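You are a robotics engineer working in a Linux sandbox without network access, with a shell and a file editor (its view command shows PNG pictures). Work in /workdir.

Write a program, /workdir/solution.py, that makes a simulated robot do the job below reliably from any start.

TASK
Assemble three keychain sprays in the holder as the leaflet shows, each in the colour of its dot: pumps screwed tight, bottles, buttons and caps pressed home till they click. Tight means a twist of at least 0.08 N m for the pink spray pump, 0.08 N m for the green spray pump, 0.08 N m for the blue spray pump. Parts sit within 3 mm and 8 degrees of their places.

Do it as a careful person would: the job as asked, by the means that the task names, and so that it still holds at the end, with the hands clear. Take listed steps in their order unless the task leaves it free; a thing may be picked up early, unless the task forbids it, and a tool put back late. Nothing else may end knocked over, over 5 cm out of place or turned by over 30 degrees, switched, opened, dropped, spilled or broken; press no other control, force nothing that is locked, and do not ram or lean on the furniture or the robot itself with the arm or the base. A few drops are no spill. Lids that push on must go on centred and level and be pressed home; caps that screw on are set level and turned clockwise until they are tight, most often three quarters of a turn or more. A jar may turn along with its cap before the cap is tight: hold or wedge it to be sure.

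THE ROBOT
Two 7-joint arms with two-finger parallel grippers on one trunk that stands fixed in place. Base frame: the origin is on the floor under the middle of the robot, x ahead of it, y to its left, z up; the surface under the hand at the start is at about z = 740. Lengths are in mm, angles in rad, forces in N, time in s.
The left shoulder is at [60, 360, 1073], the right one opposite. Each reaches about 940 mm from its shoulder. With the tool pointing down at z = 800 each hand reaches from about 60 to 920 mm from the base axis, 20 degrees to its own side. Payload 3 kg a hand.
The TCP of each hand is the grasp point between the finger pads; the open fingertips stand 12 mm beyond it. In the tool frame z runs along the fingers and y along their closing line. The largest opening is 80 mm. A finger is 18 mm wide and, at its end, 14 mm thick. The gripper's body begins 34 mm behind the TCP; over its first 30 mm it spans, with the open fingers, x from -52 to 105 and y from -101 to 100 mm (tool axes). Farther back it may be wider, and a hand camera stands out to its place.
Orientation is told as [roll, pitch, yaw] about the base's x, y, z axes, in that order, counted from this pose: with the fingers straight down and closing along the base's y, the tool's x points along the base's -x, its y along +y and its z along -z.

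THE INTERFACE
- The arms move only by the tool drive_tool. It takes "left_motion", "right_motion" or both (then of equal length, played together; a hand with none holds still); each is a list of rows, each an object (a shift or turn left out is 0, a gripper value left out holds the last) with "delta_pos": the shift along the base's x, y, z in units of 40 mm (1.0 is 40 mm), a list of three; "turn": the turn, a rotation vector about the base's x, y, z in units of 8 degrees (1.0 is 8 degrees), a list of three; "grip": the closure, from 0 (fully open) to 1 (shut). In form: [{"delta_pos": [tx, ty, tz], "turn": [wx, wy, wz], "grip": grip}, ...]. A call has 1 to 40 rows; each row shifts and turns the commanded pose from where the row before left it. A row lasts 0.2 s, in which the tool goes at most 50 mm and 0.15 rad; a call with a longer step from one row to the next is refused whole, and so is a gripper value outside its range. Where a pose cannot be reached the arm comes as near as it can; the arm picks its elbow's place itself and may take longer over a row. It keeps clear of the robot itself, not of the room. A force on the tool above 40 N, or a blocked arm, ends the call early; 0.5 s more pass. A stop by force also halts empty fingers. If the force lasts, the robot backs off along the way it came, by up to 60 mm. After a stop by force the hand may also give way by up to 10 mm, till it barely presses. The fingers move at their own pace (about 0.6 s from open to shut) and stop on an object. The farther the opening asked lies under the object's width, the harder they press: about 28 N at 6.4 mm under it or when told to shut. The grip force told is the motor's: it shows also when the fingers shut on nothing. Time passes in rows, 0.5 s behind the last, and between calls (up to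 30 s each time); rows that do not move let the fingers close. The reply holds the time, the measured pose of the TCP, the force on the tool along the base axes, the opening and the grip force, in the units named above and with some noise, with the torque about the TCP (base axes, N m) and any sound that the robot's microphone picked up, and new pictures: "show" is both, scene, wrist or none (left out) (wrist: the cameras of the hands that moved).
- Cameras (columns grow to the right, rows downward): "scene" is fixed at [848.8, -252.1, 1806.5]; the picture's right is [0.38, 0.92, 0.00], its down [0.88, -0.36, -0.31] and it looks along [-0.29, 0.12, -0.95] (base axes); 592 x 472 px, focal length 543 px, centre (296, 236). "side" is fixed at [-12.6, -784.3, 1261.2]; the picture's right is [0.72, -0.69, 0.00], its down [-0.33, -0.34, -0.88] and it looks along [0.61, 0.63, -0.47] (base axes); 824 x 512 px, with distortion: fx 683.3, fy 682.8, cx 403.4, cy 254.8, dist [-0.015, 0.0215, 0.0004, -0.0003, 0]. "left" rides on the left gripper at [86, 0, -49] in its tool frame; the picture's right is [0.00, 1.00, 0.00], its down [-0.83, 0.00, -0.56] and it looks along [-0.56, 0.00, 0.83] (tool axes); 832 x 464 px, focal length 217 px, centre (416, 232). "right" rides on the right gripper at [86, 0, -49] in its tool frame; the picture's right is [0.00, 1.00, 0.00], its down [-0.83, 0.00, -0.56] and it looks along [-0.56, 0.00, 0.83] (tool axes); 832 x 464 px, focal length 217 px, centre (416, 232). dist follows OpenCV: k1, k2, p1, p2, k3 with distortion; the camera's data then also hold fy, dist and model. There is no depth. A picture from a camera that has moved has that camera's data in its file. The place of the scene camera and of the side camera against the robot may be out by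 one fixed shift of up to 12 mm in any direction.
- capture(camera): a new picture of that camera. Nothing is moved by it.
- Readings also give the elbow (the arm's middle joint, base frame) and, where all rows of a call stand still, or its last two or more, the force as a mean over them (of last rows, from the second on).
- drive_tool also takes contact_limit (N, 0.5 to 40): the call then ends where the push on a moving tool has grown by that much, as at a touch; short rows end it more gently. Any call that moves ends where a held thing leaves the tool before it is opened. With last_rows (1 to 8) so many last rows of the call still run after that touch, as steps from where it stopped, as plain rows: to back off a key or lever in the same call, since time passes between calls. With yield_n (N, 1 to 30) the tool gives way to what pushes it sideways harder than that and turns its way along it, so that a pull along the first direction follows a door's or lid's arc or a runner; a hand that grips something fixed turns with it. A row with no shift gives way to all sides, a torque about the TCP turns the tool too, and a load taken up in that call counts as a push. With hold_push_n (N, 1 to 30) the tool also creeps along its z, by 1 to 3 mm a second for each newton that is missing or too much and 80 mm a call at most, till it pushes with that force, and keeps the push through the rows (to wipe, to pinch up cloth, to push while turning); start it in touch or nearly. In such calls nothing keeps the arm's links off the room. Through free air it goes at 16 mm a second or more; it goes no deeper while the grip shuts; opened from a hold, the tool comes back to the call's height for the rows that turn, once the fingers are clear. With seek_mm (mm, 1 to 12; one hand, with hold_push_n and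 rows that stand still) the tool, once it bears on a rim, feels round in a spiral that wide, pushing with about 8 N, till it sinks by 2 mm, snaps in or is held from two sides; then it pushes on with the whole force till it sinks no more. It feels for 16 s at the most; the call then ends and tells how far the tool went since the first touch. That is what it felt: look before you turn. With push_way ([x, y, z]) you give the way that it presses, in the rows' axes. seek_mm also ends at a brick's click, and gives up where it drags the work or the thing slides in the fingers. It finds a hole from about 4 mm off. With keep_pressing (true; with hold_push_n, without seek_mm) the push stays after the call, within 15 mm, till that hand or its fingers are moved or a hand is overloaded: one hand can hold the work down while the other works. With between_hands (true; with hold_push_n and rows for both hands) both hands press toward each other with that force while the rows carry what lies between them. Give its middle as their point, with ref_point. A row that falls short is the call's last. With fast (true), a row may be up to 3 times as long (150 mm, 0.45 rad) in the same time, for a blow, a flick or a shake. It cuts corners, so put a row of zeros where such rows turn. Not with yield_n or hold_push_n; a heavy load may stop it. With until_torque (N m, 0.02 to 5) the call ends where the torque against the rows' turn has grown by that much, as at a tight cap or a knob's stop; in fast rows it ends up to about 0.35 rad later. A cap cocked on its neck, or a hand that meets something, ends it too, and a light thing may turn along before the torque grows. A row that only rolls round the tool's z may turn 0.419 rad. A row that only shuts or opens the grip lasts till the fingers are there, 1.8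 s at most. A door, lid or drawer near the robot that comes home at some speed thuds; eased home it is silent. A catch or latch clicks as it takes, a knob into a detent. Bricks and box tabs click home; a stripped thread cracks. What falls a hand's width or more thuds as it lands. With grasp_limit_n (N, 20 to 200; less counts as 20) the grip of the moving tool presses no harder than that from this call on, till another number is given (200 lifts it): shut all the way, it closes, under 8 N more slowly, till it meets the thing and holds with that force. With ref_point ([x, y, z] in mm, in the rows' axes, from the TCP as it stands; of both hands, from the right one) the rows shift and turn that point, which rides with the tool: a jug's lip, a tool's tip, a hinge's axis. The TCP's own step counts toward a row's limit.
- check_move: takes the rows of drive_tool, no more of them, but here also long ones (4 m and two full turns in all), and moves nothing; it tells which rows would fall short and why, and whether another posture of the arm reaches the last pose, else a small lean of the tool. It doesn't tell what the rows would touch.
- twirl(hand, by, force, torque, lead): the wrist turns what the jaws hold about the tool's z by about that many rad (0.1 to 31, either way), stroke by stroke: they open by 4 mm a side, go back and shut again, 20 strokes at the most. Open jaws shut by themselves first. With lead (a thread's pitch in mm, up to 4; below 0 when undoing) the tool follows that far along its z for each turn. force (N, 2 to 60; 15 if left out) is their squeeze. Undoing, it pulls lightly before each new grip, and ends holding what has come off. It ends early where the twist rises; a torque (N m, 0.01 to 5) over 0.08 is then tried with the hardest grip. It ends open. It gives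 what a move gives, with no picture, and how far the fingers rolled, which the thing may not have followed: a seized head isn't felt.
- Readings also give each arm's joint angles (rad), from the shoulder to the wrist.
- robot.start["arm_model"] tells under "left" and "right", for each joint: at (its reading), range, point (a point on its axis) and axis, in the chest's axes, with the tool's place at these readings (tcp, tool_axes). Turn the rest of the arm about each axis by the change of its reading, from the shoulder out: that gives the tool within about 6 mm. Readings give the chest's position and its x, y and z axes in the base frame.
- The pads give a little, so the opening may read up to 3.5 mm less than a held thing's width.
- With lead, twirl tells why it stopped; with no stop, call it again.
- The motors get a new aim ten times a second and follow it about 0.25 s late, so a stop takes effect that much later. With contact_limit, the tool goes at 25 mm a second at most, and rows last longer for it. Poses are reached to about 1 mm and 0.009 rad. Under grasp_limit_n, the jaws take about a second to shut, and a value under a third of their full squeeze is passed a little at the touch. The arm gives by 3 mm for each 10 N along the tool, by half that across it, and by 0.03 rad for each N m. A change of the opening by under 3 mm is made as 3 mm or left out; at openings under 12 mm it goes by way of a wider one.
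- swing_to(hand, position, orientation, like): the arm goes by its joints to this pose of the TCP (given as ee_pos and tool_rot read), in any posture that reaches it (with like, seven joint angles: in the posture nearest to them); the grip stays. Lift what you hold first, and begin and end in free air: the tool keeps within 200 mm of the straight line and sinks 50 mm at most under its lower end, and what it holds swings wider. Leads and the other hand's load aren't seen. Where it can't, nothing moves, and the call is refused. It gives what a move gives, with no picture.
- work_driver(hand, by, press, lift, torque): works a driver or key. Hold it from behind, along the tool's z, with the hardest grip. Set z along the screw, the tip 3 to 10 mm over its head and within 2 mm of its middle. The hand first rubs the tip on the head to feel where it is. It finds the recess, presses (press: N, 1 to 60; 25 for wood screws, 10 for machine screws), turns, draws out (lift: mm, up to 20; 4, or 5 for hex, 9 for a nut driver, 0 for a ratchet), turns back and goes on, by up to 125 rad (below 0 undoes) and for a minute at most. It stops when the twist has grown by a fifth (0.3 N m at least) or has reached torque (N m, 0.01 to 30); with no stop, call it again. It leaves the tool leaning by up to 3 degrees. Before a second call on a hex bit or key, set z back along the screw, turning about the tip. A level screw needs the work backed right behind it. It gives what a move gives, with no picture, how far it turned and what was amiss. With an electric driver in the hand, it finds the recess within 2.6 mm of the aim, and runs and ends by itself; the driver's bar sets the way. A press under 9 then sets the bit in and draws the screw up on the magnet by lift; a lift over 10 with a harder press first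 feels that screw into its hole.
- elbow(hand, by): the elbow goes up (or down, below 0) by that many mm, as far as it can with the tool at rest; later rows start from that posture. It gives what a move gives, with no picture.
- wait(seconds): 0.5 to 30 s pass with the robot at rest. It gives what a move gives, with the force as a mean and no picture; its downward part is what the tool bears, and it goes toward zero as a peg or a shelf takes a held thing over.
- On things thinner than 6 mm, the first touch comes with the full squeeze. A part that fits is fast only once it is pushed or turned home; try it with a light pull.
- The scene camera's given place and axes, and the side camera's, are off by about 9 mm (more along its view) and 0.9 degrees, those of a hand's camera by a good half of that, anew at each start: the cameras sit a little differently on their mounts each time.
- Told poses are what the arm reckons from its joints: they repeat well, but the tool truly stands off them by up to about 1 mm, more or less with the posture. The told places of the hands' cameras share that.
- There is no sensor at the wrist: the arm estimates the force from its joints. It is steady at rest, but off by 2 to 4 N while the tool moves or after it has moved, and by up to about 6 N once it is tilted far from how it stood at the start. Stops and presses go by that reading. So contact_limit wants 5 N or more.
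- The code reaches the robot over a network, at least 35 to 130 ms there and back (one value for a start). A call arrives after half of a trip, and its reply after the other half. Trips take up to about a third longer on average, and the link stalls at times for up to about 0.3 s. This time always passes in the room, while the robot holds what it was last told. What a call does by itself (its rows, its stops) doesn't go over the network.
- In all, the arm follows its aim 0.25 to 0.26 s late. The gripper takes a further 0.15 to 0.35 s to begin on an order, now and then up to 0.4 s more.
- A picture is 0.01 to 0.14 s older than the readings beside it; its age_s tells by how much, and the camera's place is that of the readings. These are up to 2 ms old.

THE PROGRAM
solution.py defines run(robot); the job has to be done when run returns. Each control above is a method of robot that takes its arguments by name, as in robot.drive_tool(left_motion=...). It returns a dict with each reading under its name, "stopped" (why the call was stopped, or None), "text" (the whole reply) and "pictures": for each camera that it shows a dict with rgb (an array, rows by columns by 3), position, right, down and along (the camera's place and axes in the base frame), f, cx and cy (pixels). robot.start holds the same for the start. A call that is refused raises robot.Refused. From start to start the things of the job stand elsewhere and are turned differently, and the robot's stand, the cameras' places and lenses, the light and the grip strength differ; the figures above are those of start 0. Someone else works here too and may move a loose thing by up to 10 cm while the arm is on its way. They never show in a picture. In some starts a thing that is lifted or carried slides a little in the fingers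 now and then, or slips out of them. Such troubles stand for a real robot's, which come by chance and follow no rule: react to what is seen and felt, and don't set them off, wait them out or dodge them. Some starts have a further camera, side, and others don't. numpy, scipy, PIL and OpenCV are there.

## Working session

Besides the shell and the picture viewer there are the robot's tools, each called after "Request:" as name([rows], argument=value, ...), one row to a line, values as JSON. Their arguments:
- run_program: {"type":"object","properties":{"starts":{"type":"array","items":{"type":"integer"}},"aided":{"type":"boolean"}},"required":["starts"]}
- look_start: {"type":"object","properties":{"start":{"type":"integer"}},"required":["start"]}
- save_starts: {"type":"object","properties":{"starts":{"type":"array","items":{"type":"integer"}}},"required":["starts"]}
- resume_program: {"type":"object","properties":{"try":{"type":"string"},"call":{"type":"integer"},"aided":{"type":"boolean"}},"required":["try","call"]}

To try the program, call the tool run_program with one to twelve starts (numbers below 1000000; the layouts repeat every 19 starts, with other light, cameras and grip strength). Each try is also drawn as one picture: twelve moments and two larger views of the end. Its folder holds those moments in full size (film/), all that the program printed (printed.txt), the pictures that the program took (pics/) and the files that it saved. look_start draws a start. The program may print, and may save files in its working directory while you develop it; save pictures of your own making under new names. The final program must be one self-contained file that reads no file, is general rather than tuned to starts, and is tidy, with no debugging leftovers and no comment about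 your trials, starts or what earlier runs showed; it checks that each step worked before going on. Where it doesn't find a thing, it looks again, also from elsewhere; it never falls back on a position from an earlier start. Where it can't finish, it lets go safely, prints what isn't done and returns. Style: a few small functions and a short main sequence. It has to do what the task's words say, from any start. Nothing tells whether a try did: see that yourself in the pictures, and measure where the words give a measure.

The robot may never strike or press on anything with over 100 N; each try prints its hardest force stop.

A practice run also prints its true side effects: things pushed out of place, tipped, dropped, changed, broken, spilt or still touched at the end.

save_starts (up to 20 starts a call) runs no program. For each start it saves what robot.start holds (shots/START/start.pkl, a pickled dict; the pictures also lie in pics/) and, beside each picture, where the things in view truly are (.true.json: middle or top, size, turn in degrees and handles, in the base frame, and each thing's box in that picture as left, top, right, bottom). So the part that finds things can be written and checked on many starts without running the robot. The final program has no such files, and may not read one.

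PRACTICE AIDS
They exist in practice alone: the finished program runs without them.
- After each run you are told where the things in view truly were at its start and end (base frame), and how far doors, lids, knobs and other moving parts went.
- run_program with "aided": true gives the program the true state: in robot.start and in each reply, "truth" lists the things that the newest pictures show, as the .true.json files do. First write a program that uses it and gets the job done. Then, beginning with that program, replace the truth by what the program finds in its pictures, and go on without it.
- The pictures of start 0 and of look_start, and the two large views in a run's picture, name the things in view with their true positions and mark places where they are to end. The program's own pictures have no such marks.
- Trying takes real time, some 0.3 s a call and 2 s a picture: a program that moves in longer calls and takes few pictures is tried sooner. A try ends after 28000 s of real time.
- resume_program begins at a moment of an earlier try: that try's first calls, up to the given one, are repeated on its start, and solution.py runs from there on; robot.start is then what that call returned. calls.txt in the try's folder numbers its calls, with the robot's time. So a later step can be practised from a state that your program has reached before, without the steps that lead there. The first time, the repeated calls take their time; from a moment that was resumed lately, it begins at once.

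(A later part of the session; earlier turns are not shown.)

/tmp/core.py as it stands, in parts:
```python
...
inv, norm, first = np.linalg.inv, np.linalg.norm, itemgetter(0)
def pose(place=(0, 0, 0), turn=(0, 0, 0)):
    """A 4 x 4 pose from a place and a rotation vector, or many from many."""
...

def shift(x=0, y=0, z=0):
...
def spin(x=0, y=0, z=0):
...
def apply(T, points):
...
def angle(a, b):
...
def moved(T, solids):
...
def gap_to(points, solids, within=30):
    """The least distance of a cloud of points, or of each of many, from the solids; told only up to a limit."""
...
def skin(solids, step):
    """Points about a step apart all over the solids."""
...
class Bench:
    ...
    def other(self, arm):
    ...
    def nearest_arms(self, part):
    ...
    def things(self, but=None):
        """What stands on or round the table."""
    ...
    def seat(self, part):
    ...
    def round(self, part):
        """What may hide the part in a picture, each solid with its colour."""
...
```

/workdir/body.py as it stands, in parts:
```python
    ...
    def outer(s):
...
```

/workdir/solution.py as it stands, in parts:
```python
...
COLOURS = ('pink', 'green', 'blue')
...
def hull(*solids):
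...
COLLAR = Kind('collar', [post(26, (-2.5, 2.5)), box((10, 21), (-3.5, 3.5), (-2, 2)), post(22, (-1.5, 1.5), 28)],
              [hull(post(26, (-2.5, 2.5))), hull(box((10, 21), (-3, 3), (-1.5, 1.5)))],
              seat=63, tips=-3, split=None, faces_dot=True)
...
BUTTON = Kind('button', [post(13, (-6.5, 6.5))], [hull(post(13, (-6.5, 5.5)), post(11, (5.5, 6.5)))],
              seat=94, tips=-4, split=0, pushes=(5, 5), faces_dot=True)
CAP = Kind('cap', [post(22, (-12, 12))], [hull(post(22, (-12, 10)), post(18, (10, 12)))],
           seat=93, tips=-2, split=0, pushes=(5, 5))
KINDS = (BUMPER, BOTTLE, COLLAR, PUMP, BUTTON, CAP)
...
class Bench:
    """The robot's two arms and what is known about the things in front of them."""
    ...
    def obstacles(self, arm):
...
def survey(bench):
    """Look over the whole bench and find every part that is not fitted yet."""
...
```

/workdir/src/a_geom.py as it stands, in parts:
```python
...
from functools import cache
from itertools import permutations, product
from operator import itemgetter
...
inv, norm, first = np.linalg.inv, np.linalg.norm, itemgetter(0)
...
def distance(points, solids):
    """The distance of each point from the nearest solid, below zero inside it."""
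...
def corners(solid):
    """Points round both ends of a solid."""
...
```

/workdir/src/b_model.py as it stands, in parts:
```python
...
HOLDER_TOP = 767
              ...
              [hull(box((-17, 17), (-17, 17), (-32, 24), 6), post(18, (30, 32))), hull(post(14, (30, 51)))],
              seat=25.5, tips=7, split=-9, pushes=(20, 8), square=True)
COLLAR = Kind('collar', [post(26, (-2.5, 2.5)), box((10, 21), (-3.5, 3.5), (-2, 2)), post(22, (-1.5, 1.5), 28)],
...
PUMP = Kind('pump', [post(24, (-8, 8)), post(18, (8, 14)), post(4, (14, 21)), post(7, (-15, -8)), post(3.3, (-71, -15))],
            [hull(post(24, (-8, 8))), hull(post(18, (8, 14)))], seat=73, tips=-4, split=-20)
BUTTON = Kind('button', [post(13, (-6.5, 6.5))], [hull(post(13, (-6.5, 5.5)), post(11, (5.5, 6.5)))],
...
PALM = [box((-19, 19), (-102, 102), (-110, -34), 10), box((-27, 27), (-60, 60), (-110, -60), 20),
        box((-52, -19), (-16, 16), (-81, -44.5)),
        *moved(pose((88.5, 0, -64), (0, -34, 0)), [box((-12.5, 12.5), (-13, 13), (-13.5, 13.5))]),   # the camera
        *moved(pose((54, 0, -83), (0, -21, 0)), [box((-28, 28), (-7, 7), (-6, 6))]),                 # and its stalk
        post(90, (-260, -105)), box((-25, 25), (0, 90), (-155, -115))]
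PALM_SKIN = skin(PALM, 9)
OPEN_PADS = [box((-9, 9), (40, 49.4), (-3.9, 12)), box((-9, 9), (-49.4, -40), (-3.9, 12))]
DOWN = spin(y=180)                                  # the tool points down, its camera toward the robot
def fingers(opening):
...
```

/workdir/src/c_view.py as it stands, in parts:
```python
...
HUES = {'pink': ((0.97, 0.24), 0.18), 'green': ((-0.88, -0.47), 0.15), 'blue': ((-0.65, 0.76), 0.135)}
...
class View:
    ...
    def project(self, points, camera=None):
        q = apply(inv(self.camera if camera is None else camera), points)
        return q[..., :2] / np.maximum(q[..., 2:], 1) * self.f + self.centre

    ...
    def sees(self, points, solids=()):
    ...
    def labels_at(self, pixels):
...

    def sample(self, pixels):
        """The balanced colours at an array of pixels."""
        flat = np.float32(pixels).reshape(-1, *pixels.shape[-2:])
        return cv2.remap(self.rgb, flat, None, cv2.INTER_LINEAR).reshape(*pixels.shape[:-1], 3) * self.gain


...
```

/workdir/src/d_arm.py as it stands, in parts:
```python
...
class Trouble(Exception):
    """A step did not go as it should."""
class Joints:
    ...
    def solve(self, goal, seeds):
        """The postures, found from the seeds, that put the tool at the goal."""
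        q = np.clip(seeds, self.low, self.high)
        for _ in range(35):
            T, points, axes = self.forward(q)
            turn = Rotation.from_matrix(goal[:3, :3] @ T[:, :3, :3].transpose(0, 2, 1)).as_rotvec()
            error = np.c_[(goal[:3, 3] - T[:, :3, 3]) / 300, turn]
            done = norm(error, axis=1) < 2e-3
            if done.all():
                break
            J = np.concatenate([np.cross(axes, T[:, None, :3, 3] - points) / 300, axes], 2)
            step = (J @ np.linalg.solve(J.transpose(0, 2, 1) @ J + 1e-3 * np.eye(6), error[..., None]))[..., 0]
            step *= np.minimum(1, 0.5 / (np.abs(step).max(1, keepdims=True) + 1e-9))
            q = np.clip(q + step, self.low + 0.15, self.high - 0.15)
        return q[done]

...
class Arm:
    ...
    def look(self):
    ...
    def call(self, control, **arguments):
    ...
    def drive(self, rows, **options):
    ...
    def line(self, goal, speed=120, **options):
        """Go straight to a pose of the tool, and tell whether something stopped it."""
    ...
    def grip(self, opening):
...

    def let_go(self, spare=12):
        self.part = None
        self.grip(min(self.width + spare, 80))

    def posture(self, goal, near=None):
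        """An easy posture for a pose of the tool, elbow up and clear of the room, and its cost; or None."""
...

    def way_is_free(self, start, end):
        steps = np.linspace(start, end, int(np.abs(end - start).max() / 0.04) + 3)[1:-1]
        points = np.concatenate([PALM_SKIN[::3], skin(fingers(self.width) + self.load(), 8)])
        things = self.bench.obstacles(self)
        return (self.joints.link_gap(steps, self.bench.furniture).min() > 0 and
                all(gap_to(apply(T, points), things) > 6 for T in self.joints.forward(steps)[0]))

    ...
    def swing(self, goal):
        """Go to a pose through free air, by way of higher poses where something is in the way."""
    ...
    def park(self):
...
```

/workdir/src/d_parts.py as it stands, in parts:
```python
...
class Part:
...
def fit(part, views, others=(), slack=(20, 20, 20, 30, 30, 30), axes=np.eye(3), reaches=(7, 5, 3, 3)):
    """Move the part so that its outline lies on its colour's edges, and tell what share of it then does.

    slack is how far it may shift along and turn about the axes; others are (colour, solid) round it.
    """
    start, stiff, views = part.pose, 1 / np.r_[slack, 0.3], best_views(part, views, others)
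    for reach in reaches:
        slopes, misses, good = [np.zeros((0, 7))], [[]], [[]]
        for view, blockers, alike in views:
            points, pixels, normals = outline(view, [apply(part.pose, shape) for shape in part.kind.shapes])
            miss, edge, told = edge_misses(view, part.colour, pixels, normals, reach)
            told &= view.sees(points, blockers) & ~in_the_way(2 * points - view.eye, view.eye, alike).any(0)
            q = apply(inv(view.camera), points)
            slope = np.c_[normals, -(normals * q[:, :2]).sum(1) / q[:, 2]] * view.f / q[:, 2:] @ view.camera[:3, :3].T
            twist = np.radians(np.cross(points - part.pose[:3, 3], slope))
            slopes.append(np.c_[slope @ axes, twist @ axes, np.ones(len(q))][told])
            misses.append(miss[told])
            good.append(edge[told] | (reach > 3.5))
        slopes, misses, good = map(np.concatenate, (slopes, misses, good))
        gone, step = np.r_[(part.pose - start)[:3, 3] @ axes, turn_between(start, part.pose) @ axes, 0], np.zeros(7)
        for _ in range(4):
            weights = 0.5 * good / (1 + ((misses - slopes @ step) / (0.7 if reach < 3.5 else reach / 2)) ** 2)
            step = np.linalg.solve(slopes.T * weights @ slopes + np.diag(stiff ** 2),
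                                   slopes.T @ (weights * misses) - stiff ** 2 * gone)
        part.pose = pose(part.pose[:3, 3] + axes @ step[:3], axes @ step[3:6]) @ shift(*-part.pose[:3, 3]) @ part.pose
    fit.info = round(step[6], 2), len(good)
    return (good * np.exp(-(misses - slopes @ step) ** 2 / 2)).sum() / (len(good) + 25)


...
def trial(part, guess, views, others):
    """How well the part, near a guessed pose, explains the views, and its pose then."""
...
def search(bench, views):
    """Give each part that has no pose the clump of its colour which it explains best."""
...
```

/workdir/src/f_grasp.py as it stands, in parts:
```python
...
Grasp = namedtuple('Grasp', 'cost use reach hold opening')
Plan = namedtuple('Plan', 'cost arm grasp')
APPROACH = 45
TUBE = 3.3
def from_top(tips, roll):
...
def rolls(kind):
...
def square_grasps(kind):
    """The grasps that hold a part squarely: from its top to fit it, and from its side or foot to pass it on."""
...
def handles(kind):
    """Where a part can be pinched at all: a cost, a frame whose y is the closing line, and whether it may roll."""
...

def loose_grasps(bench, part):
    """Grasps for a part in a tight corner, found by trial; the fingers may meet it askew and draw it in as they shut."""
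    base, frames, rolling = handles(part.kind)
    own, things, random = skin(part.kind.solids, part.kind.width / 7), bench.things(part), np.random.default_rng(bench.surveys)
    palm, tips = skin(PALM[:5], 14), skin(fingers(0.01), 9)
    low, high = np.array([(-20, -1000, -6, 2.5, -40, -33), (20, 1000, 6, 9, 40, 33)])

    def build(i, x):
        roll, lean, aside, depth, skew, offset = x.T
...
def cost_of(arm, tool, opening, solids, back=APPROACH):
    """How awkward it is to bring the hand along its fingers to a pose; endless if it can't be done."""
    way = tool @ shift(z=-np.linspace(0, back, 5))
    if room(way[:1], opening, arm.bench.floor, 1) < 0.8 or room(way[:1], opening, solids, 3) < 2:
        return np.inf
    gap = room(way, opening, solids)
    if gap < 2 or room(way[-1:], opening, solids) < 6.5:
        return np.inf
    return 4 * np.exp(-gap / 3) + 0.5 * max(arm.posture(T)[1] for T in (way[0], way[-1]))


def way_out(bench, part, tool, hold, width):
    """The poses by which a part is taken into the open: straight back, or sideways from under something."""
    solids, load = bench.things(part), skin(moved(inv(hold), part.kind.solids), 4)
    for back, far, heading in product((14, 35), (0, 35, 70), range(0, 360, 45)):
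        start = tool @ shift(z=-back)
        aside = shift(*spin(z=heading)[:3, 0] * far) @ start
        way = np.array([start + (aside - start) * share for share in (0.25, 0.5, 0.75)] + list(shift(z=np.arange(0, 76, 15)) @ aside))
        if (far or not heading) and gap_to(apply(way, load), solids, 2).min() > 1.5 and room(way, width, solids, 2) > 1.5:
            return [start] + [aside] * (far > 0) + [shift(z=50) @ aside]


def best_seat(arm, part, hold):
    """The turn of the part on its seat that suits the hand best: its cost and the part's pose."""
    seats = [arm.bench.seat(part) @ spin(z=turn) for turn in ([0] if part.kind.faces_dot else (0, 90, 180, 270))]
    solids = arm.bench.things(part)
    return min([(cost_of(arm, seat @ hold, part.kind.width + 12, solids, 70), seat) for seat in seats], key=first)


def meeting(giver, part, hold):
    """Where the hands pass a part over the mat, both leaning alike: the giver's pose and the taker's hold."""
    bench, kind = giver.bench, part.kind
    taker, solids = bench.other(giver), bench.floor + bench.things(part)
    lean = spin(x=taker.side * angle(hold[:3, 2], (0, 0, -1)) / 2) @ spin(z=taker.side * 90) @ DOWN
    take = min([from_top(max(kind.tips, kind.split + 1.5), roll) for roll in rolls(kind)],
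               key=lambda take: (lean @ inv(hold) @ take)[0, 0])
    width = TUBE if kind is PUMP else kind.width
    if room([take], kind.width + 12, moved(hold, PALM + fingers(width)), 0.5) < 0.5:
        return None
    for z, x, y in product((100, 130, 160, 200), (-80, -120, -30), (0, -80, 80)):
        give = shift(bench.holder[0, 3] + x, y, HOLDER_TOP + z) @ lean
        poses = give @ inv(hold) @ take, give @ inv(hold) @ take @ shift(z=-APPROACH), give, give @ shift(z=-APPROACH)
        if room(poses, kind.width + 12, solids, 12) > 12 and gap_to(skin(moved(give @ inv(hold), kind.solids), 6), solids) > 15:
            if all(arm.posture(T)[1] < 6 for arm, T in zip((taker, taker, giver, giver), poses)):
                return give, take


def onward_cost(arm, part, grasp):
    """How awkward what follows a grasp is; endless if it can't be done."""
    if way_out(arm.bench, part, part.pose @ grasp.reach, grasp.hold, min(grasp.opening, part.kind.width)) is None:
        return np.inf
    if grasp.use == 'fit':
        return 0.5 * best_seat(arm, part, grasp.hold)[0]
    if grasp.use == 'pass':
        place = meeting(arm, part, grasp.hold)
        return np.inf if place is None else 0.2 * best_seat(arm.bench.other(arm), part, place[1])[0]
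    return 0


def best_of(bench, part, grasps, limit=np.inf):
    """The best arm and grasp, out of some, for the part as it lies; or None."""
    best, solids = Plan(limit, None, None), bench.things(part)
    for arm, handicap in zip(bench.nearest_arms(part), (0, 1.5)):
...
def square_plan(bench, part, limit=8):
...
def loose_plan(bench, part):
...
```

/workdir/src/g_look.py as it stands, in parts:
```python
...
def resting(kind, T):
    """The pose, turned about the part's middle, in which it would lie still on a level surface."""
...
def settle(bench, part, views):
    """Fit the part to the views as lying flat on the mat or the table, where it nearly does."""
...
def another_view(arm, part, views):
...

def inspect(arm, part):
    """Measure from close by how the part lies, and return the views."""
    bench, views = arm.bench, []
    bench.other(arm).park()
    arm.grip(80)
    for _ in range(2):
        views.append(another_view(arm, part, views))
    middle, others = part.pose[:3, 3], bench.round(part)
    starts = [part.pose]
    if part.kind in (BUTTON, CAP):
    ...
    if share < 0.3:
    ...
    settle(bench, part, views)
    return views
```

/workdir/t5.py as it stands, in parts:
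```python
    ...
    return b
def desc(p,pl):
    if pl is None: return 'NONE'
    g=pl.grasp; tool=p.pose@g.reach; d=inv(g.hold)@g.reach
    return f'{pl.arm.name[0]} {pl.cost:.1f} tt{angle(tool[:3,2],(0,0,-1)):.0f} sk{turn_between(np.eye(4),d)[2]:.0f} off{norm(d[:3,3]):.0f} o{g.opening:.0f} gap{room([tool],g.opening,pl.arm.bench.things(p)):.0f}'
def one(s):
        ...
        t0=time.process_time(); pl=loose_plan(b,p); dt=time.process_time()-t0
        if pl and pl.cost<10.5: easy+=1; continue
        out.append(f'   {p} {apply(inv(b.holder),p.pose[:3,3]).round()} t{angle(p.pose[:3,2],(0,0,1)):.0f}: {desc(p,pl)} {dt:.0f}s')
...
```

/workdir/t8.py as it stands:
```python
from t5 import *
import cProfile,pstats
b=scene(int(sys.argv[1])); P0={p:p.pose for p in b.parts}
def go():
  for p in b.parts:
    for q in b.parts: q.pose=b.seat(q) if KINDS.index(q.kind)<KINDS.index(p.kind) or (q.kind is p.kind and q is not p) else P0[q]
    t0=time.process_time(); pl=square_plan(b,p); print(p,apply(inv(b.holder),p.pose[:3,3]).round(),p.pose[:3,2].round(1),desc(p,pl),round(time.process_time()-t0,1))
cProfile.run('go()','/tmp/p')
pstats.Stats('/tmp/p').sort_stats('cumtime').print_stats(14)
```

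```bash
cd /workdir && python - <<'E'
s=open('src/f_grasp.py').read()
i=s.index("def loose_grasps"); j=s.index("def way_out"); k=s.index("def best_seat")
way=s[j:k]
s=s[:i].replace("Plan = namedtuple('Plan', 'cost arm grasp')\n","")+'''def crowding(bench, part, tools, openings):
    """A cost, for each of many poses of the hand, of leaning and of coming near things; high where it would touch."""
    tips = ROUGH_FINGERS + np.sign(ROUGH_FINGERS) * (0, 0.5, 0) * np.reshape(openings, (-1, 1, 1))
    hand = np.concatenate([apply(tools, ROUGH_PALM), apply(tools, tips)], 1)
    gap, over = gap_to(hand, bench.things(part), 12), gap_to(hand, bench.floor, 2)
    faults = np.clip([3 - gap, 1.3 - over, 40 * (tools[:, 2, 2] + 0.6)], 0, None).sum(0)
    return 5 * (1 + tools[:, 2, 2]) + 5 * np.exp(-np.maximum(gap, 0) / 4) + 3 * faults


def square_options(bench, part):
    grasps = [grasp for grasp in square_grasps(part.kind) if part.pose[2, :3] @ grasp.reach[:3, 2] < -0.6]
    if not grasps:
        return []
    costs, _, reaches, _, openings = map(np.array, zip(*grasps))
    costs += crowding(bench, part, part.pose @ reaches, openings)
    return [grasp._replace(cost=cost) for cost, grasp in zip(costs, grasps) if cost < 7]


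def loose_options(bench, part):
    """Grasps for a part in a tight corner, found by trial; the fingers may meet it askew and draw it in as they shut."""
    base, frames, rolling = handles(part.kind)
    own, random = skin(part.kind.solids, part.kind.width / 7), np.random.default_rng(bench.surveys)
    low, high = np.array([(-20, -1000, -6, 2.5, -40, -33), (20, 1000, 6, 9, 40, 33)])

    def build(i, x):
        roll, lean, aside, depth, skew, offset = x.T
        hold = frames[i] @ spin(z=roll * rolling[i]) @ spin(y=lean) @ DOWN @ shift(aside, 0, depth - 12)
        return hold @ spin(z=skew) @ shift(y=offset), hold

    def rate(i, x):
        reach, hold = build(i, x)
        between = apply(inv(reach), own)
        swept = (np.abs(between[..., 0]) < 11) & (between[..., 2] < 14)
        opening = np.maximum(2 * (np.abs(between[..., 1]) * swept).max(1) + 9, 13)
        sunk = -gap_to(apply(part.pose @ reach @ inv(hold), own[::7]), bench.floor + bench.things(part), 0)
        cost = (base[i] + (x[:, 2] / 6) ** 2 + ((9 - x[:, 3]) / 5) ** 2 + np.abs(x[:, 4]) / 15 + np.abs(x[:, 5]) / 12
                + 3 * np.clip([sunk - 4, opening - 79], 0, None).sum(0))
        return cost + crowding(bench, part, part.pose @ reach, opening), opening

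    i, x = random.integers(len(frames), size=20000), random.uniform(low, high, (20000, 6))
    x[:, 4:] *= random.random((len(x), 2)) < 0.6
    down = np.flatnonzero((part.pose @ build(i, x)[0])[:, 2, 2] < -0.65)[:2000]
    costs = rate(i[down], x[down])[0]
    keep = np.argsort(costs)[:200]
    i, x, costs = i[down][keep], x[down][keep], costs[keep]
    for scale in np.geomspace(1.5, 0.25, 50):
        step = random.normal(size=x.shape) * (7, 7, 3, 2, 10, 8) * scale * (random.random(x.shape) < 0.5)
        tried = np.clip(x + step, low, high)
        new = rate(i, tried)[0]
        x[new < costs], costs = tried[new < costs], np.minimum(new, costs)
    return [Grasp(cost, 'move', reach, hold, opening)
            for cost, reach, hold, opening in zip(costs, *build(i, x), rate(i, x)[1]) if cost < 14 and opening <= 80]


@cache
def hand_skin(opening):
    return np.concatenate([skin(fingers(opening), 4), PALM_SKIN])


def room(tools, opening, solids, within=15):
    """The least gap between the solids and the hand in these poses."""
    return gap_to(apply(np.array(tools), hand_skin(round(opening))), solids, within).min()


def can_reach(arm, part, tool, opening, back=APPROACH):
    """Whether the hand can come along its fingers to a pose by the part."""
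    way, solids = tool @ shift(z=-np.linspace(0, back, 6)), arm.bench.things(part)
    return (room(way[:1], opening, arm.bench.floor, 1) > 0.7 and room(way, opening, solids, 3) > 2 and
            room(way[-1:], opening, solids, 7) > 6.5 and arm.reaches(way[0]) and arm.reaches(way[-1]))


'''+way+'''def best_seat(arm, part, hold):
    """The part's pose on its seat, turned as suits the hand best; or None."""
    seats = arm.bench.seat(part) @ spin(z=np.arange(0, 1 if part.kind.faces_dot else 360, 90))
    costs = crowding(arm.bench, part, seats @ hold, part.kind.width + 12) + [arm.bother(seat @ hold) for seat in seats]
    return next((seat for seat in seats[np.argsort(costs)] if can_reach(arm, part, seat @ hold, part.kind.width + 12, 70)), None)


def meeting(giver, part, hold):
    """Where the hands pass a part over the mat, both leaning alike: the giver's pose and the taker's hold; or None."""
    bench, kind = giver.bench, part.kind
    taker, solids = bench.other(giver), bench.floor + bench.things(part)
    lean = spin(x=taker.side * angle(hold[:3, 2], (0, 0, -1)) / 2) @ spin(z=taker.side * 90) @ DOWN
    take = min([from_top(max(kind.tips, kind.split + 1.5), roll) for roll in rolls(kind)],
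               key=lambda take: (lean @ inv(hold) @ take)[0, 0])
    if room([take], kind.width + 10, moved(hold, PALM + fingers(TUBE if kind is PUMP else kind.width)), 1) < 0.4:
        return None
    for z, x, y in product((100, 130, 160, 200), (-80, -120, -30), (0, -80, 80)):
        give = shift(bench.holder[0, 3] + x, y, HOLDER_TOP + z) @ lean
        where = give @ inv(hold)
        poses = where @ take, give, where @ take @ shift(z=-APPROACH), give @ shift(z=-APPROACH)
        if room(poses, kind.width + 10, solids) > 12 and gap_to(skin(moved(where, kind.solids), 6), solids) > 15:
            if taker.reaches(poses[0]) and giver.reaches(give) and taker.reaches(poses[2]):
                return give, take


def workable(arm, part, grasp):
    """Whether the arm can take the part so, bring it out, and do with it what the grasp is for."""
    tool = part.pose @ grasp.reach
    if (room([grasp.reach], grasp.opening, part.kind.solids, 1) < 0.5 or not can_reach(arm, part, tool, grasp.opening)
            or not way_out(arm.bench, part, tool, grasp.hold, min(grasp.opening, part.kind.width))):
        return False
    if grasp.use == 'pass':
        place = meeting(arm, part, grasp.hold)
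        return place is not None and best_seat(arm.bench.other(arm), part, place[1]) is not None
    return grasp.use == 'move' or best_seat(arm, part, grasp.hold) is not None


def choose(bench, part, grasps):
    """The best arm and grasp, out of some, for the part as it lies; or None."""
    options = [(grasp.cost + handicap + arm.bother(part.pose @ grasp.reach), arm, grasp)
               for arm, handicap in zip(bench.nearest_arms(part), (0, 1.5)) for grasp in grasps
               if norm(part.pose[:3, 3] - arm.joints.points[0]) < 940]
    return next(((arm, grasp) for _, arm, grasp in sorted(options, key=first)[:120] if workable(arm, part, grasp)), None)
'''
open('src/f_grasp.py','w').write(s)
s=open('src/b_model.py').read()
s=s.replace("PALM_SKIN = skin(PALM, 9)\n","").replace("split=-9,","split=-12,").replace("split=-20)","split=-23)")
s+='''

PALM_SKIN, ROUGH_PALM, ROUGH_FINGERS = skin(PALM[:5], 8), skin(PALM[:5], 14), skin(fingers(0.01), 9)
PALM_SKIN = np.concatenate([PALM_SKIN, skin(PALM[5:], 16)])
'''
open('src/b_model.py','w').write(s)
s=open('src/d_arm.py').read()
s=s.replace("for _ in range(35):","for _ in range(24):")
s=s.replace('''    def way_is_free''','''    def reaches(self, goal):
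        return self.posture(goal)[1] < 5

    def bother(self, goal):
        """A rough cost of turning the hand to a pose; it cannot roll through the side where its camera points inward."""
        now, then = [(self.side * np.degrees(np.arctan2(-T[1, 0], -T[0, 0])) - 110) % 360 for T in (self.tool, goal)]
        return abs(then - now) / 400 + (abs(then - 200) / 200) ** 4

    def way_is_free''')
open('src/d_arm.py','w').write(s)
s=open('t5.py').read()
s=s.replace("g=pl.grasp;","arm,g=pl;").replace("pl.arm.name[0]} {pl.cost","arm.name[0]} {g.use} {g.cost").replace("pl.arm.bench","arm.bench").replace("pl.cost<10.5","pl[1].cost<3.3")
s=s.replace("def desc","def square_plan(b,p): return choose(b,p,square_options(b,p))\ndef loose_plan(b,p): return choose(b,p,loose_options(b,p))\ndef desc")
open('t5.py','w').write(s)
E
export OMP_NUM_THREADS=1 OPENBLAS_NUM_THREADS=1; python t8.py 24 | grep -v '^$' | cut -c1-130 | head -20; timeout 500 python t5.py
```

```text
pink bumper [87. 66. -8.] [ 0. -0.  1.] l fit 0.2 tt0 sk0 off0 o54 gap15 0.1
green bumper [-118.   73.   -8.] [ 0. -0.  1.] l fit 0.5 tt0 sk0 off0 o54 gap9 0.1
blue bumper [ 73. -48.  -8.] [0. 0. 1.] r fit 0.2 tt0 sk0 off0 o54 gap15 0.1
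pink bottle [-135.  145.   -2.] [ 0.4 -0.9 -0. ] l pass 2.9 tt0 sk0 off0 o48 gap7 0.1
green bottle [ 89. 151.  -2.] [ 1.   0.2 -0. ] l pass 2.2 tt0 sk0 off0 o48 gap15 0.1
blue bottle [-29. 190.  -2.] [-1.  -0.3 -0. ] l pass 3.5 tt30 sk0 off0 o48 gap11 0.1
pink collar [-86. 345.  -5.] [-0. -0.  1.] l fit 0.4 tt0 sk0 off0 o40 gap10 0.2
green collar [-86. 205.  -4.] [0. 0. 1.] l fit 0.4 tt0 sk0 off0 o40 gap10 0.2
blue collar [-86. 275.  -5.] [ 0. -0.  1.] l fit 0.4 tt0 sk0 off0 o40 gap10 0.2
pink pump [ -69. -287.   -7.] [-1.  -0.2  0. ] r pass 2.8 tt10 sk0 off0 o17 gap10 0.5
green pump [  25. -154.   -7.] [-0.  1. -0.] NONE 0.1
blue pump [-163.  -96.   -7.] [-0.9 -0.5  0. ] r pass 2.2 tt0 sk-0 off0 o17 gap15 0.5
pink button [-94. -77. -13.] [0. 0. 1.] r fit 0.2 tt0 sk-0 off0 o27 gap12 0.2
green button [ -93. -287.  -13.] [0. 0. 1.] r fit 0.2 tt0 sk0 off0 o27 gap15 0.1
blue button [ -63. -392.  -13.] [-0.  0.  1.] r fit 0.2 tt0 sk0 off0 o27 gap15 0.1
pink cap [ -92. -143.   -7.] [ 0. -0.  1.] r fit 0.2 tt0 sk-0 off0 o36 gap15 0.2
green cap [ -43. -181.   -7.] [-0.  0.  1.] r fit 0.2 tt0 sk0 off0 o36 gap14 0.1
blue cap [-160. -358.   -7.] [-0.  0.  1.] r fit 0.2 tt0 sk0 off0 o36 gap15 0.8
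Sun Dec 27 08:49:54 2026    /tmp/p
         1950618 function calls (1950493 primitive calls) in 3.892 seconds
--- layout 0 cpu 9 easy moves 2
   green button [  75. -408.  -21.] t90: r move 4.2 tt44 sk-1 off0 o22 gap10 3s
--- layout 1 cpu 11 easy moves 3
--- layout 2 cpu 7 easy moves 3
--- layout 3 cpu 8 easy moves 2
   pink bottle [111. 160.  -3.] t90: l move 3.9 tt11 sk-35 off5 o65 gap9 2s
--- layout 4 cpu 11 easy moves 3
   blue bumper [ 99. 187.  -8.] t0: l move 3.8 tt12 sk40 off0 o61 gap10 2s
--- layout 5 cpu 6 easy moves 1
--- layout 6 cpu 6 easy moves 2
--- layout 7 cpu 6 easy moves 1
--- layout 8 cpu 3 easy moves 1
--- layout 9 cpu 14 easy moves 2
   pink pump [ 107. -131.   -7.] t90: r move 3.8 tt14 sk31 off0 o27 gap11 3s
--- layout 10 cpu 10 easy moves 3
   green bottle [108.   5.  -2.] t90: l move 5.6 tt10 sk40 off13 o77 gap6 2s
--- layout 11 cpu 5 easy moves 1
--- layout 12 cpu 8 easy moves 2
--- layout 13 cpu 4 easy moves 1
--- layout 14 cpu 8 easy moves 2
--- layout 15 cpu 9 easy moves 3
   pink pump [137. -78. -15.] t90: r move 4.3 tt6 sk-1 off8 o61 gap7 2s
--- layout 16 cpu 11 easy moves 3
   green button [ 131. -189.  -20.] t90: r move 6.2 tt5 sk-5 off6 o33 gap3 2s
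--- layout 17 cpu 9 easy moves 2
   green button [  85. -163.  -13.] t0: r move 4.9 tt22 sk1 off7 o36 gap5 2s
--- layout 18 cpu 6 easy moves 1
   green pump [ 103. -138.   -7.] t90: r move 5.2 tt16 sk-17 off0 o37 gap5 3s
```

```bash
cd /workdir
python - <<'E'
s=open('/workdir/src/d_parts.py').read()
s=s.replace("""            twist = np.radians(np.cross(points - part.pose[:3, 3], slope))
""","""            twist = np.radians(np.cross(points - part.pose[:3, 3], slope))
            if part.kind in (PUMP, BUTTON, CAP):
                twist -= np.outer(twist @ part.pose[:3, 2], part.pose[:3, 2])
""")
s=s.replace("    fit.info = round(step[6], 2), len(good)\n","")
open('/workdir/src/d_parts.py','w').write(s)
s=open('/workdir/src/c_view.py').read()
s=s.replace('''    def sample(self, pixels):''','''    def richness(self, points, colour):
        """How strongly the colour shows at an array of points."""
        logs = np.log(self.sample(self.project(points)) + 2)
        return (logs[..., ::2] - logs[..., 1:2]) @ HUES[colour][0]

    def sample(self, pixels):''')
s=s.replace("q = apply(inv(self.camera if camera is None else camera), points)","q = apply(inv(self.camera if camera is None else camera), points)")
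open('/workdir/src/c_view.py','w').write(s)
s=open('/workdir/src/g_look.py').read()
i=s.index("def inspect")
s=s[:i]+'''def is_there(bench, part, views):
    """Whether the part's colour shows where the views see the inside of its main piece."""
    points, blockers = apply(part.pose, 0.75 * corners(part.kind.solids[0])), [s for _, s in bench.round(part)]
    labels = np.concatenate([view.labels_at(view.project(points))[view.sees(points, blockers)] for view in views])
    return len(labels) < 10 or np.mean(labels == COLOURS.index(part.colour)) > 0.55


def nozzle(bench, part, views):
    """The button's pose with its pale nozzle on its x side and toward its top, or None if the views don't show it."""
    turns = part.pose @ spin(z=np.arange(0, 360, 2))
    spots = apply(turns, [(6.5, 0, z) for z in (2.2, 2.8, 3.4, -2.2, -2.8, -3.4)])
    total, weight = np.zeros((2, len(turns)))
    for view in views:
        ways = view.eye - spots[:, 1]
        facing = (ways * turns[:, :3, 0]).sum(1) / norm(ways, axis=1)
        seen = view.sees(spots.reshape(-1, 3), [s for _, s in bench.round(part)]).reshape(-1, 6).all(1)
        counts = seen * np.clip(facing - 0.25, 0, None)
        upper, lower = view.richness(spots, part.colour).reshape(-1, 2, 3).mean(2).T
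        total += counts * (lower - upper) / np.maximum(np.maximum(lower, upper), 0.2)
        weight += counts
    pale = total / (weight + 0.04)
    peak = np.argmax(np.abs(pale))
    nozzle.info = round(pale[peak], 2)
    if abs(pale[peak]) > 0.5:
        near = np.arange(-14, 15)
        share = np.clip(pale[(peak + near) % len(pale)] / pale[peak] - 0.5, 0, None)
        return turns[peak] @ spin(z=2 * near @ share / share.sum()) @ spin(x=180 * (pale[peak] < 0))


def orient(arm, part, views):
    """Settle which end of the part is its top and where a button's nozzle points; tell whether that is sure."""
    if part.kind is not BUTTON:
        return True
    while (found := nozzle(arm.bench, part, views)) is None and len(views) < 5:
        views.append(another_view(arm, part, views))
        settle(arm.bench, part, views)
    if found is not None:
        part.pose = found
        settle(arm.bench, part, views)
    return found is not None


def inspect(arm, part):
    """Measure from close by how the part lies, following it if it has been moved, and return the views."""
    bench = arm.bench
    bench.other(arm).park()
    arm.grip(80)
    for _ in range(2):
        views = [another_view(arm, part, [])]
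        views.append(another_view(arm, part, views))
        middle, starts = part.pose[:3, 3], [part.pose]
        if part.kind in (BUTTON, CAP):
            starts += [shift(*middle)] + [pose(middle, (0, 0, yaw)) @ spin(y=90) for yaw in range(0, 180, 30)]
        share, found = max([trial(part, T, views, bench.round(part)) for T in starts], key=first)
        if part.kind in (BUTTON, CAP) and found[:3, 2] @ part.pose[:3, 2] < 0:
            found = found @ spin(x=180)
        part.pose, part.share = found, share
        if share > 0.35 and is_there(bench, part, views):
            settle(bench, part, views)
            return views
        part.pose = None
        search(bench, views)
        if part.pose is None:
            break
    raise Trouble(f'the {part} is not where it was')
'''
open('/workdir/src/g_look.py','w').write(s)
s=open('/workdir/src/d_arm.py').read()
s=s.replace('''    def let_go(self, spare=12):''','''    def pinch(self, part, hold, least, most):
        """Shut the fingers on a part, and check by their opening that they have it."""
        self.grip(0)
        if not max(least - 4, 0.6) < self.width < most + 2:
            raise Trouble(f'the fingers missed the {part}')
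        self.part, self.hold, self.held_width, part.pose = part, hold, self.width, None

    def let_go(self, spare=12):''')
open('/workdir/src/d_arm.py','w').write(s)
E
cat > src/h_work.py <<'E'


# ------------------------------------------------------------------ handling a part

def close_in(arm, goal):
    """Bring the open hand round a part, gently, and give up if it meets something on the way."""
    arm.line(goal @ shift(z=-APPROACH + 12))
    arm.line(goal, 25, contact_limit=7)
    if norm((arm.tool - goal)[:3, 3]) > 3.5:
        raise Trouble(f'the {arm.name} hand met something')


def take(arm, part, grasp, views):
    """Pick the part up, after a last look from just over it."""
    bench = arm.bench
    bench.other(arm).park()
    arm.grip(grasp.opening)
    arm.swing(part.pose @ grasp.reach @ shift(z=-APPROACH))
    view = arm.look()
    if not is_there(bench, part, [view]):
        raise Trouble(f'the {part} has been moved')
    settle(bench, part, views + [view])
    tool = part.pose @ grasp.reach
    way = way_out(bench, part, tool, grasp.hold, min(grasp.opening, part.kind.width))
    close_in(arm, tool)
    width = TUBE if grasp.use == 'pass' and part.kind is PUMP else part.kind.width
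    arm.pinch(part, grasp.hold @ inv(tool) @ arm.tool, *((0, grasp.opening - 5) if grasp.use == 'move' else (width, width)))
    for T in way or [tool @ shift(z=-APPROACH)]:
        arm.line(T, 70)


def measure_hold(arm, views):
    """Measure how the part sits in the fingers, in which it may have slid."""
    held = Part(arm.part.kind, arm.part.colour, arm.tool @ inv(arm.hold))
    before = arm.hold
    share = fit(held, views, arm.bench.round(arm.part), slack=(3, 0.5, 3, 0.2, 3, 3 if held.kind is COLLAR else 0.2),
                axes=arm.tool[:3, :3], reaches=(9, 7, 5, 3, 3))
    measure_hold.info = share, inv(held.pose) @ arm.tool


def hand_over(giver):
    """Pass the held part to the other hand, which takes it from its top."""
    part, taker = giver.part, giver.bench.other(giver)
    place = meeting(giver, part, giver.hold)
    if place is None:
        raise Trouble(f'there is no room to pass the {part} on')
    give, hold = place
    giver.swing(give)
    taker.grip(part.kind.width + 10)
    taker.swing(give @ inv(giver.hold) @ hold @ shift(z=-APPROACH))
    views = [giver.look(), taker.look()]
    views[1].hand = views[1].hand + views[0].hand
    measure_hold(giver, views)
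    goal = giver.tool @ inv(giver.hold) @ hold
    close_in(taker, goal)
    taker.pinch(part, hold @ shift(z=(inv(goal) @ taker.tool)[2, 3]), part.kind.width, part.kind.width)
    giver.let_go()
    giver.line(giver.tool @ shift(z=-APPROACH))
    giver.park()
    return taker


def handy(bench, part):
    """Whether the part can be taken squarely when its turn comes and the stacks have grown."""
    poses = [other.pose for other in bench.parts]
    for other in bench.parts:
        if other is not part and KINDS.index(other.kind) <= KINDS.index(part.kind):
            other.pose = bench.seat(other)
    plan = choose(bench, part, [grasp for grasp in square_options(bench, part) if grasp.cost < 5])
    for other, where in zip(bench.parts, poses):
        other.pose = where
    return plan is not None


def free_places(arm):
    """Poses in which the held part could rest on the mat, the roomiest first."""
    bench, kind = arm.bench, arm.part.kind
    spots = apply(bench.holder, np.mgrid[-130:50:15, -360:361:15, -19:-18].reshape(3, -1).T)
    tall = bench.screens + [s for part in bench.parts for s in moved(bench.seat(part), part.kind.solids)]
    merit = (np.minimum(distance(spots + (0, 0, 10), bench.things()), 70) + 0.4 * np.minimum(distance(spots, tall), 110)
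             - 0.04 * np.abs(spots[:, 1] - arm.side * 170))
    attitudes = [resting(kind, T @ inv(arm.hold)) for T in (arm.tool, DOWN)] + [spin(y=45) @ DOWN @ inv(arm.hold)]
    for attitude in attitudes:
        attitude[:3, 3] = 0
        points, left = apply(attitude, skin(kind.solids, 3)), merit.copy()
        lifted = shift(*-(points.min(0) + points.max(0))[:2] / 2, -points[:, 2].min()) @ attitude
        for _ in range(6 * ((attitude @ arm.hold)[2, 2] < -0.55)):
            spot = spots[np.argmax(left)]
            left[norm(spots - spot, axis=1) < 50] = -np.inf
            poses = shift(*spot) @ spin(z=np.arange(0, 360, 30)) @ lifted
            yield from sorted(poses, key=lambda T: arm.bother(T @ arm.hold) - 0.5 * T[0, 2])


def set_down(arm):
    """Put the held part on a free spot from which it can be taken well."""
    bench, part, hold, fallback = arm.bench, arm.part, arm.hold, []
    for where in free_places(arm):
        if (gap_to(apply(where, skin(part.kind.solids, 5)), bench.things()) > 12 and
                can_reach(arm, part, shift(z=1) @ where @ hold, min(arm.width + 12, 80))):
            part.pose = where
            fallback = [where] if handy(bench, part) else fallback + [where]
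            part.pose = None
            if len(fallback) > 10 or fallback[0] is where and len(fallback) == 1 and part.pose is None and handy_at(bench, part, where):
                break
E
python - <<'E'
s=open('/workdir/src/h_work.py').read()
i=s.index("def handy("); j=s.index("def free_places"); k=s.index("def set_down")
s=s[:i]+'''def handy(bench, part, where):
    """Whether the part, lying so, could be taken squarely when its turn comes and the stacks have grown."""
    poses = [other.pose for other in bench.parts]
    for other in bench.parts:
        if KINDS.index(other.kind) <= KINDS.index(part.kind):
            other.pose = where if other is part else bench.seat(other)
    plan = choose(bench, part, [grasp for grasp in square_options(bench, part) if grasp.cost < 5])
    for other, T in zip(bench.parts, poses):
        other.pose = T
    return plan is not None


'''+s[j:k]+'''def set_down(arm):
    """Put the held part on a free spot, if possible one from which it can be taken well."""
    bench, part, hold = arm.bench, arm.part, arm.hold
    places = list(islice((T for T in free_places(arm) if gap_to(apply(T, skin(part.kind.solids, 5)), bench.things()) > 12
                          and can_reach(arm, part, shift(z=1) @ T @ hold, min(arm.width + 12, 80))), 16))
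    if not places:
        raise Trouble(f'there is no room to put the {part} down')
    where = next((T for T in places if handy(bench, part, T)), places[0])
    arm.swing(shift(z=55) @ where @ hold)
    arm.line(shift(z=20) @ where @ hold)
    lower(arm, where @ hold, 1.5)
    part.pose = arm.tool @ inv(hold)
    arm.let_go()
    arm.line(arm.tool @ shift(z=-APPROACH))


def pick(bench, part, squarely=True):
    """Measure the part and take it as well as it can be taken: the arm, and what its grasp is good for."""
    arm = bench.nearest_arms(part)[0]
    views = inspect(arm, part)
    plan = squarely and orient(arm, part, views) and choose(bench, part, square_options(bench, part))
    plan = plan or choose(bench, part, loose_options(bench, part))
    if not plan:
        raise Trouble(f'there is no way to take the {part}')
    take(plan[0], part, plan[1], views)
    return plan[0], plan[1].use


def fetch(bench, part):
    """Get the part into a hand that holds it from its top, and return that arm."""
    for _ in range(5):
        arm, use = pick(bench, part)
        if use == 'pass':
            arm = hand_over(arm)
        if use == 'fit' or use == 'pass' and part.kind is not BUTTON:
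            return arm
        set_down(arm)
    raise Trouble(f'the {part} could not be brought upright')


# ------------------------------------------------------------------ fitting a part

TORQUE = 0.13       # N m, well over what counts as tight
PITCH, THREAD = 3, 6


def lower(arm, goal, beyond=5):
    """Lower the held part till it touches, and tell how far over the goal it then is."""
    if not arm.line(shift(z=10) @ goal, 25, contact_limit=6):
        arm.line(shift(z=-beyond) @ goal, 10, contact_limit=6)
    return (arm.tool - goal)[2, 3]


def feel_in(arm, goal):
    """Lower the part onto its seat, feeling round if it lands on a rim, and tell whether it is on."""
    rests = 4.5 + THREAD * (arm.part.kind is PUMP)
    if lower(arm, goal) > rests:
        arm.drive([{}] * 3, hold_push_n=8, seek_mm=4)
    return (arm.tool - goal)[2, 3] < rests


def press_home(arm, clicks):
    for push in arm.part.kind.pushes:
        if arm.bench.clicks == clicks:
            arm.line(shift(z=-2 - push / 2) @ arm.tool, 10, contact_limit=push)
    return arm.bench.clicks > clicks or not arm.part.kind.pushes


def screw_tight(arm, goal):
    """Turn the pump clockwise till the twist is there, and tell whether it has then come down its whole thread."""
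    arm.part = None
    for _ in range(3):
        reply = arm.call('twirl', hand=arm.name, by=15, force=20, torque=TORQUE, lead=PITCH)
        if reply['stopped']:
            return 'twist' in reply['stopped'] and (arm.tool - goal)[2, 3] < 4
    return False


def fit_part(arm):
    """Put the held part on its stack and make it fast."""
    bench, part = arm.bench, arm.part
    seat = best_seat(arm, part, arm.hold)
    if seat is None:
        raise Trouble(f'the {part} cannot be brought to its seat')
    stack = [s for other in bench.parts if other.fitted and other.colour == part.colour for s in other.solids()]
    rise = hull(bench.fixtures[0], *stack)[:, 2].max() - hull(*moved(seat, part.kind.solids))[:, 2].min()
    arm.swing(shift(z=rise + 35) @ seat @ arm.hold)
    for _ in range(3):
        measure_hold(arm, [arm.look()])
        goal, clicks = seat @ arm.hold, bench.clicks
        arm.line(shift(z=rise + 12) @ goal, 80)
        if feel_in(arm, goal) and press_home(arm, clicks):
            break
        arm.line(shift(z=rise + 35) @ goal, 60)
    else:
        raise Trouble(f'the {part} does not go on')
    tight = part.kind is not PUMP or screw_tight(arm, goal)
    arm.let_go(0 if part.kind is PUMP else 12)
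    part.pose = seat
    arm.line(shift(z=60) @ arm.tool)
    if not (tight and is_there(bench, part, [arm.look()])):
        raise Trouble(f'the {part} does not sit as it should')
    part.fitted = True


# ------------------------------------------------------------------ the job

def back_off(arm):
    """Free the hand: draw it back along its fingers, put down what it holds, and park it."""
    if arm.part is None and arm.width < 12:
        arm.grip(14)
    if room([arm.tool], arm.width, arm.bench.obstacles(arm), 30) < 30:
        arm.line(arm.tool @ shift(z=-APPROACH - 15), 60)
    if arm.part:
        set_down(arm)
    arm.park()


def next_step(bench, cleared):
    """Clear one part out of a corner that the stacks would shut, or else fit the next one."""
    loose = [part for part in bench.parts if not part.fitted]
    due = [part for part in loose if part.kind is loose[0].kind and part.pose is not None]
    if not due:
        raise Trouble(f'the {loose[0]} was not found')
    for part in loose:
        if part.pose is not None and part not in cleared:
            cleared.add(part)
            if not handy(bench, part, part.pose):
                return set_down(pick(bench, part, squarely=False)[0])
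    part = next((part for part in due if choose(bench, part, square_options(bench, part))), due[0])
    fit_part(fetch(bench, part))


def run(robot):
    bench, cleared = Bench(robot), set()
    for _ in range(10):
        try:
            for arm in sorted(bench.arms, key=lambda arm: arm.part is not None) if bench.holder is not None else ():
                back_off(arm)
            survey(bench)
            while not all(part.fitted for part in bench.parts):
                next_step(bench, cleared)
            break
        except Trouble as trouble:
            print(f'Trouble: {trouble}')
    for arm in bench.arms:
        back_off(arm)
    print('Not done:', ', '.join(str(part) for part in bench.parts if not part.fitted) or 'nothing')
'''
open('/workdir/src/h_work.py','w').write(s)
s=open('/workdir/src/a_geom.py').read()
s=s.replace("import permutations, product","import islice, permutations, product")
open('/workdir/src/a_geom.py','w').write(s)
E
grep -n "twirl" runs/006_start0/solution.py runs/007_start0/solution.py | head; cat runs/007_start0/printed.txt | cut -c1-400 | head -20
```

```text
runs/006_start0/solution.py:118:    r = b.upd(robot.twirl(hand=L, by=12, force=20, torque=0.1, lead=2)); print(r['text']); tr(b, 'pink spray p', 'pink key', 'pink mini')
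runs/007_start0/solution.py:101:    r = b.upd(robot.twirl(hand=L, by=3, force=20, torque=0.12, lead=3)); b.st(L); extra(r); print(r.keys(), r['stopped']); tr(b, 'pink spray p', 'pink key', 'pink mini')
 left t 138.5 [639.7, 35.9, 844.8] [-8.000e-01  1.000e-01 -1.478e+02] F [-2.5, -0.4, -0.8] T [0.05, -0.23, -0.01] w 35.9 0.1 {}
    TRUE pink spray pump [641.0, 36.0, 815.0] -112.0 0
 left t 151.2 [639.8, 35.4, 844.6] [ -0.7  -0.2 179.3] F [-1.4, -0.4, 0.0] T [0.01, -0.16, -0.01] w 35.9 0.1 {}
    > ['fingers rolled: 0.384', 'strokes: 2', 'stopped: the twist at the wrist rose to the torque asked for']
dict_keys(['stopped', 'text', 'time_s', 'left_ee_pos', 'left_tool_rot', 'left_contact_force', 'left_mean force', 'left_ft_torque', 'left_grip_width', 'left_gripper_force', 'left_joint angles', 'left_elbow', 'right_ee_pos', 'right_tool_rot', 'right_contact_force', 'right_mean force', 'right_ft_torque', 'right_grip_width', 'right_gripper_force', 'right_joint angles', 'right_elbow', 'chest position',
    TRUE pink key ring collar [628.0, 36.0, 830.0] -178.0 0
    TRUE pink mini bottle [641.0, 36.0, 802.0] 91.0 0
    TRUE pink spray pump [641.0, 36.0, 814.0] -146.0 0
 left t 152.4 [639.9, 35.4, 844.6] [ -0.7  -0.2 179.3] F [-1.4, -0.4, 0.0] T [0.0, -0.16, -0.01] w 22.5 27.8 {}
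 left t 153.2 [640.2, 35.1, 844.7] [-6.000e-01 -1.000e-01  1.758e+02] F [-0.4, -0.6, -0.4] T [-0.07, -0.11, 0.18] w 22.8 27.0 {}
    TRUE pink mini bottle [641.0, 36.0, 803.0] 88.0 1
    TRUE pink spray pump [641.0, 36.0, 815.0] -149.0 1
 left t 154.0 [640.6, 35.2, 844.7] [ -0.5   0.  172.2] F [-0.7, -0.2, 0.0] T [-0.18, -0.22, 0.38] w 22.8 28.3 {}
    TRUE pink mini bottle [641.0, 36.0, 803.0] 87.0 0
    TRUE pink spray pump [641.0, 36.0, 815.0] -150.0 0
 left t 154.8 [640.4, 35.1, 844.7] [ -0.6  -0.2 167.9] F [-1.2, 0.7, -0.1] T [-0.17, -0.2, 0.23] w 23.0 28.1 {}
    TRUE pink mini bottle [642.0, 36.0, 803.0] 87.0 1
    TRUE pink spray pump [642.0, 35.0, 815.0] -150.0 1
 left t 155.6 [640.4, 35.3, 844.7] [ -0.6  -0.2 163.9] F [-2.0, 0.5, -0.2] T [-0.13, -0.12, 0.22] w 23.0 28.1 {}
    TRUE pink mini bottle [642.0, 36.0, 803.0] 86.0 1
```

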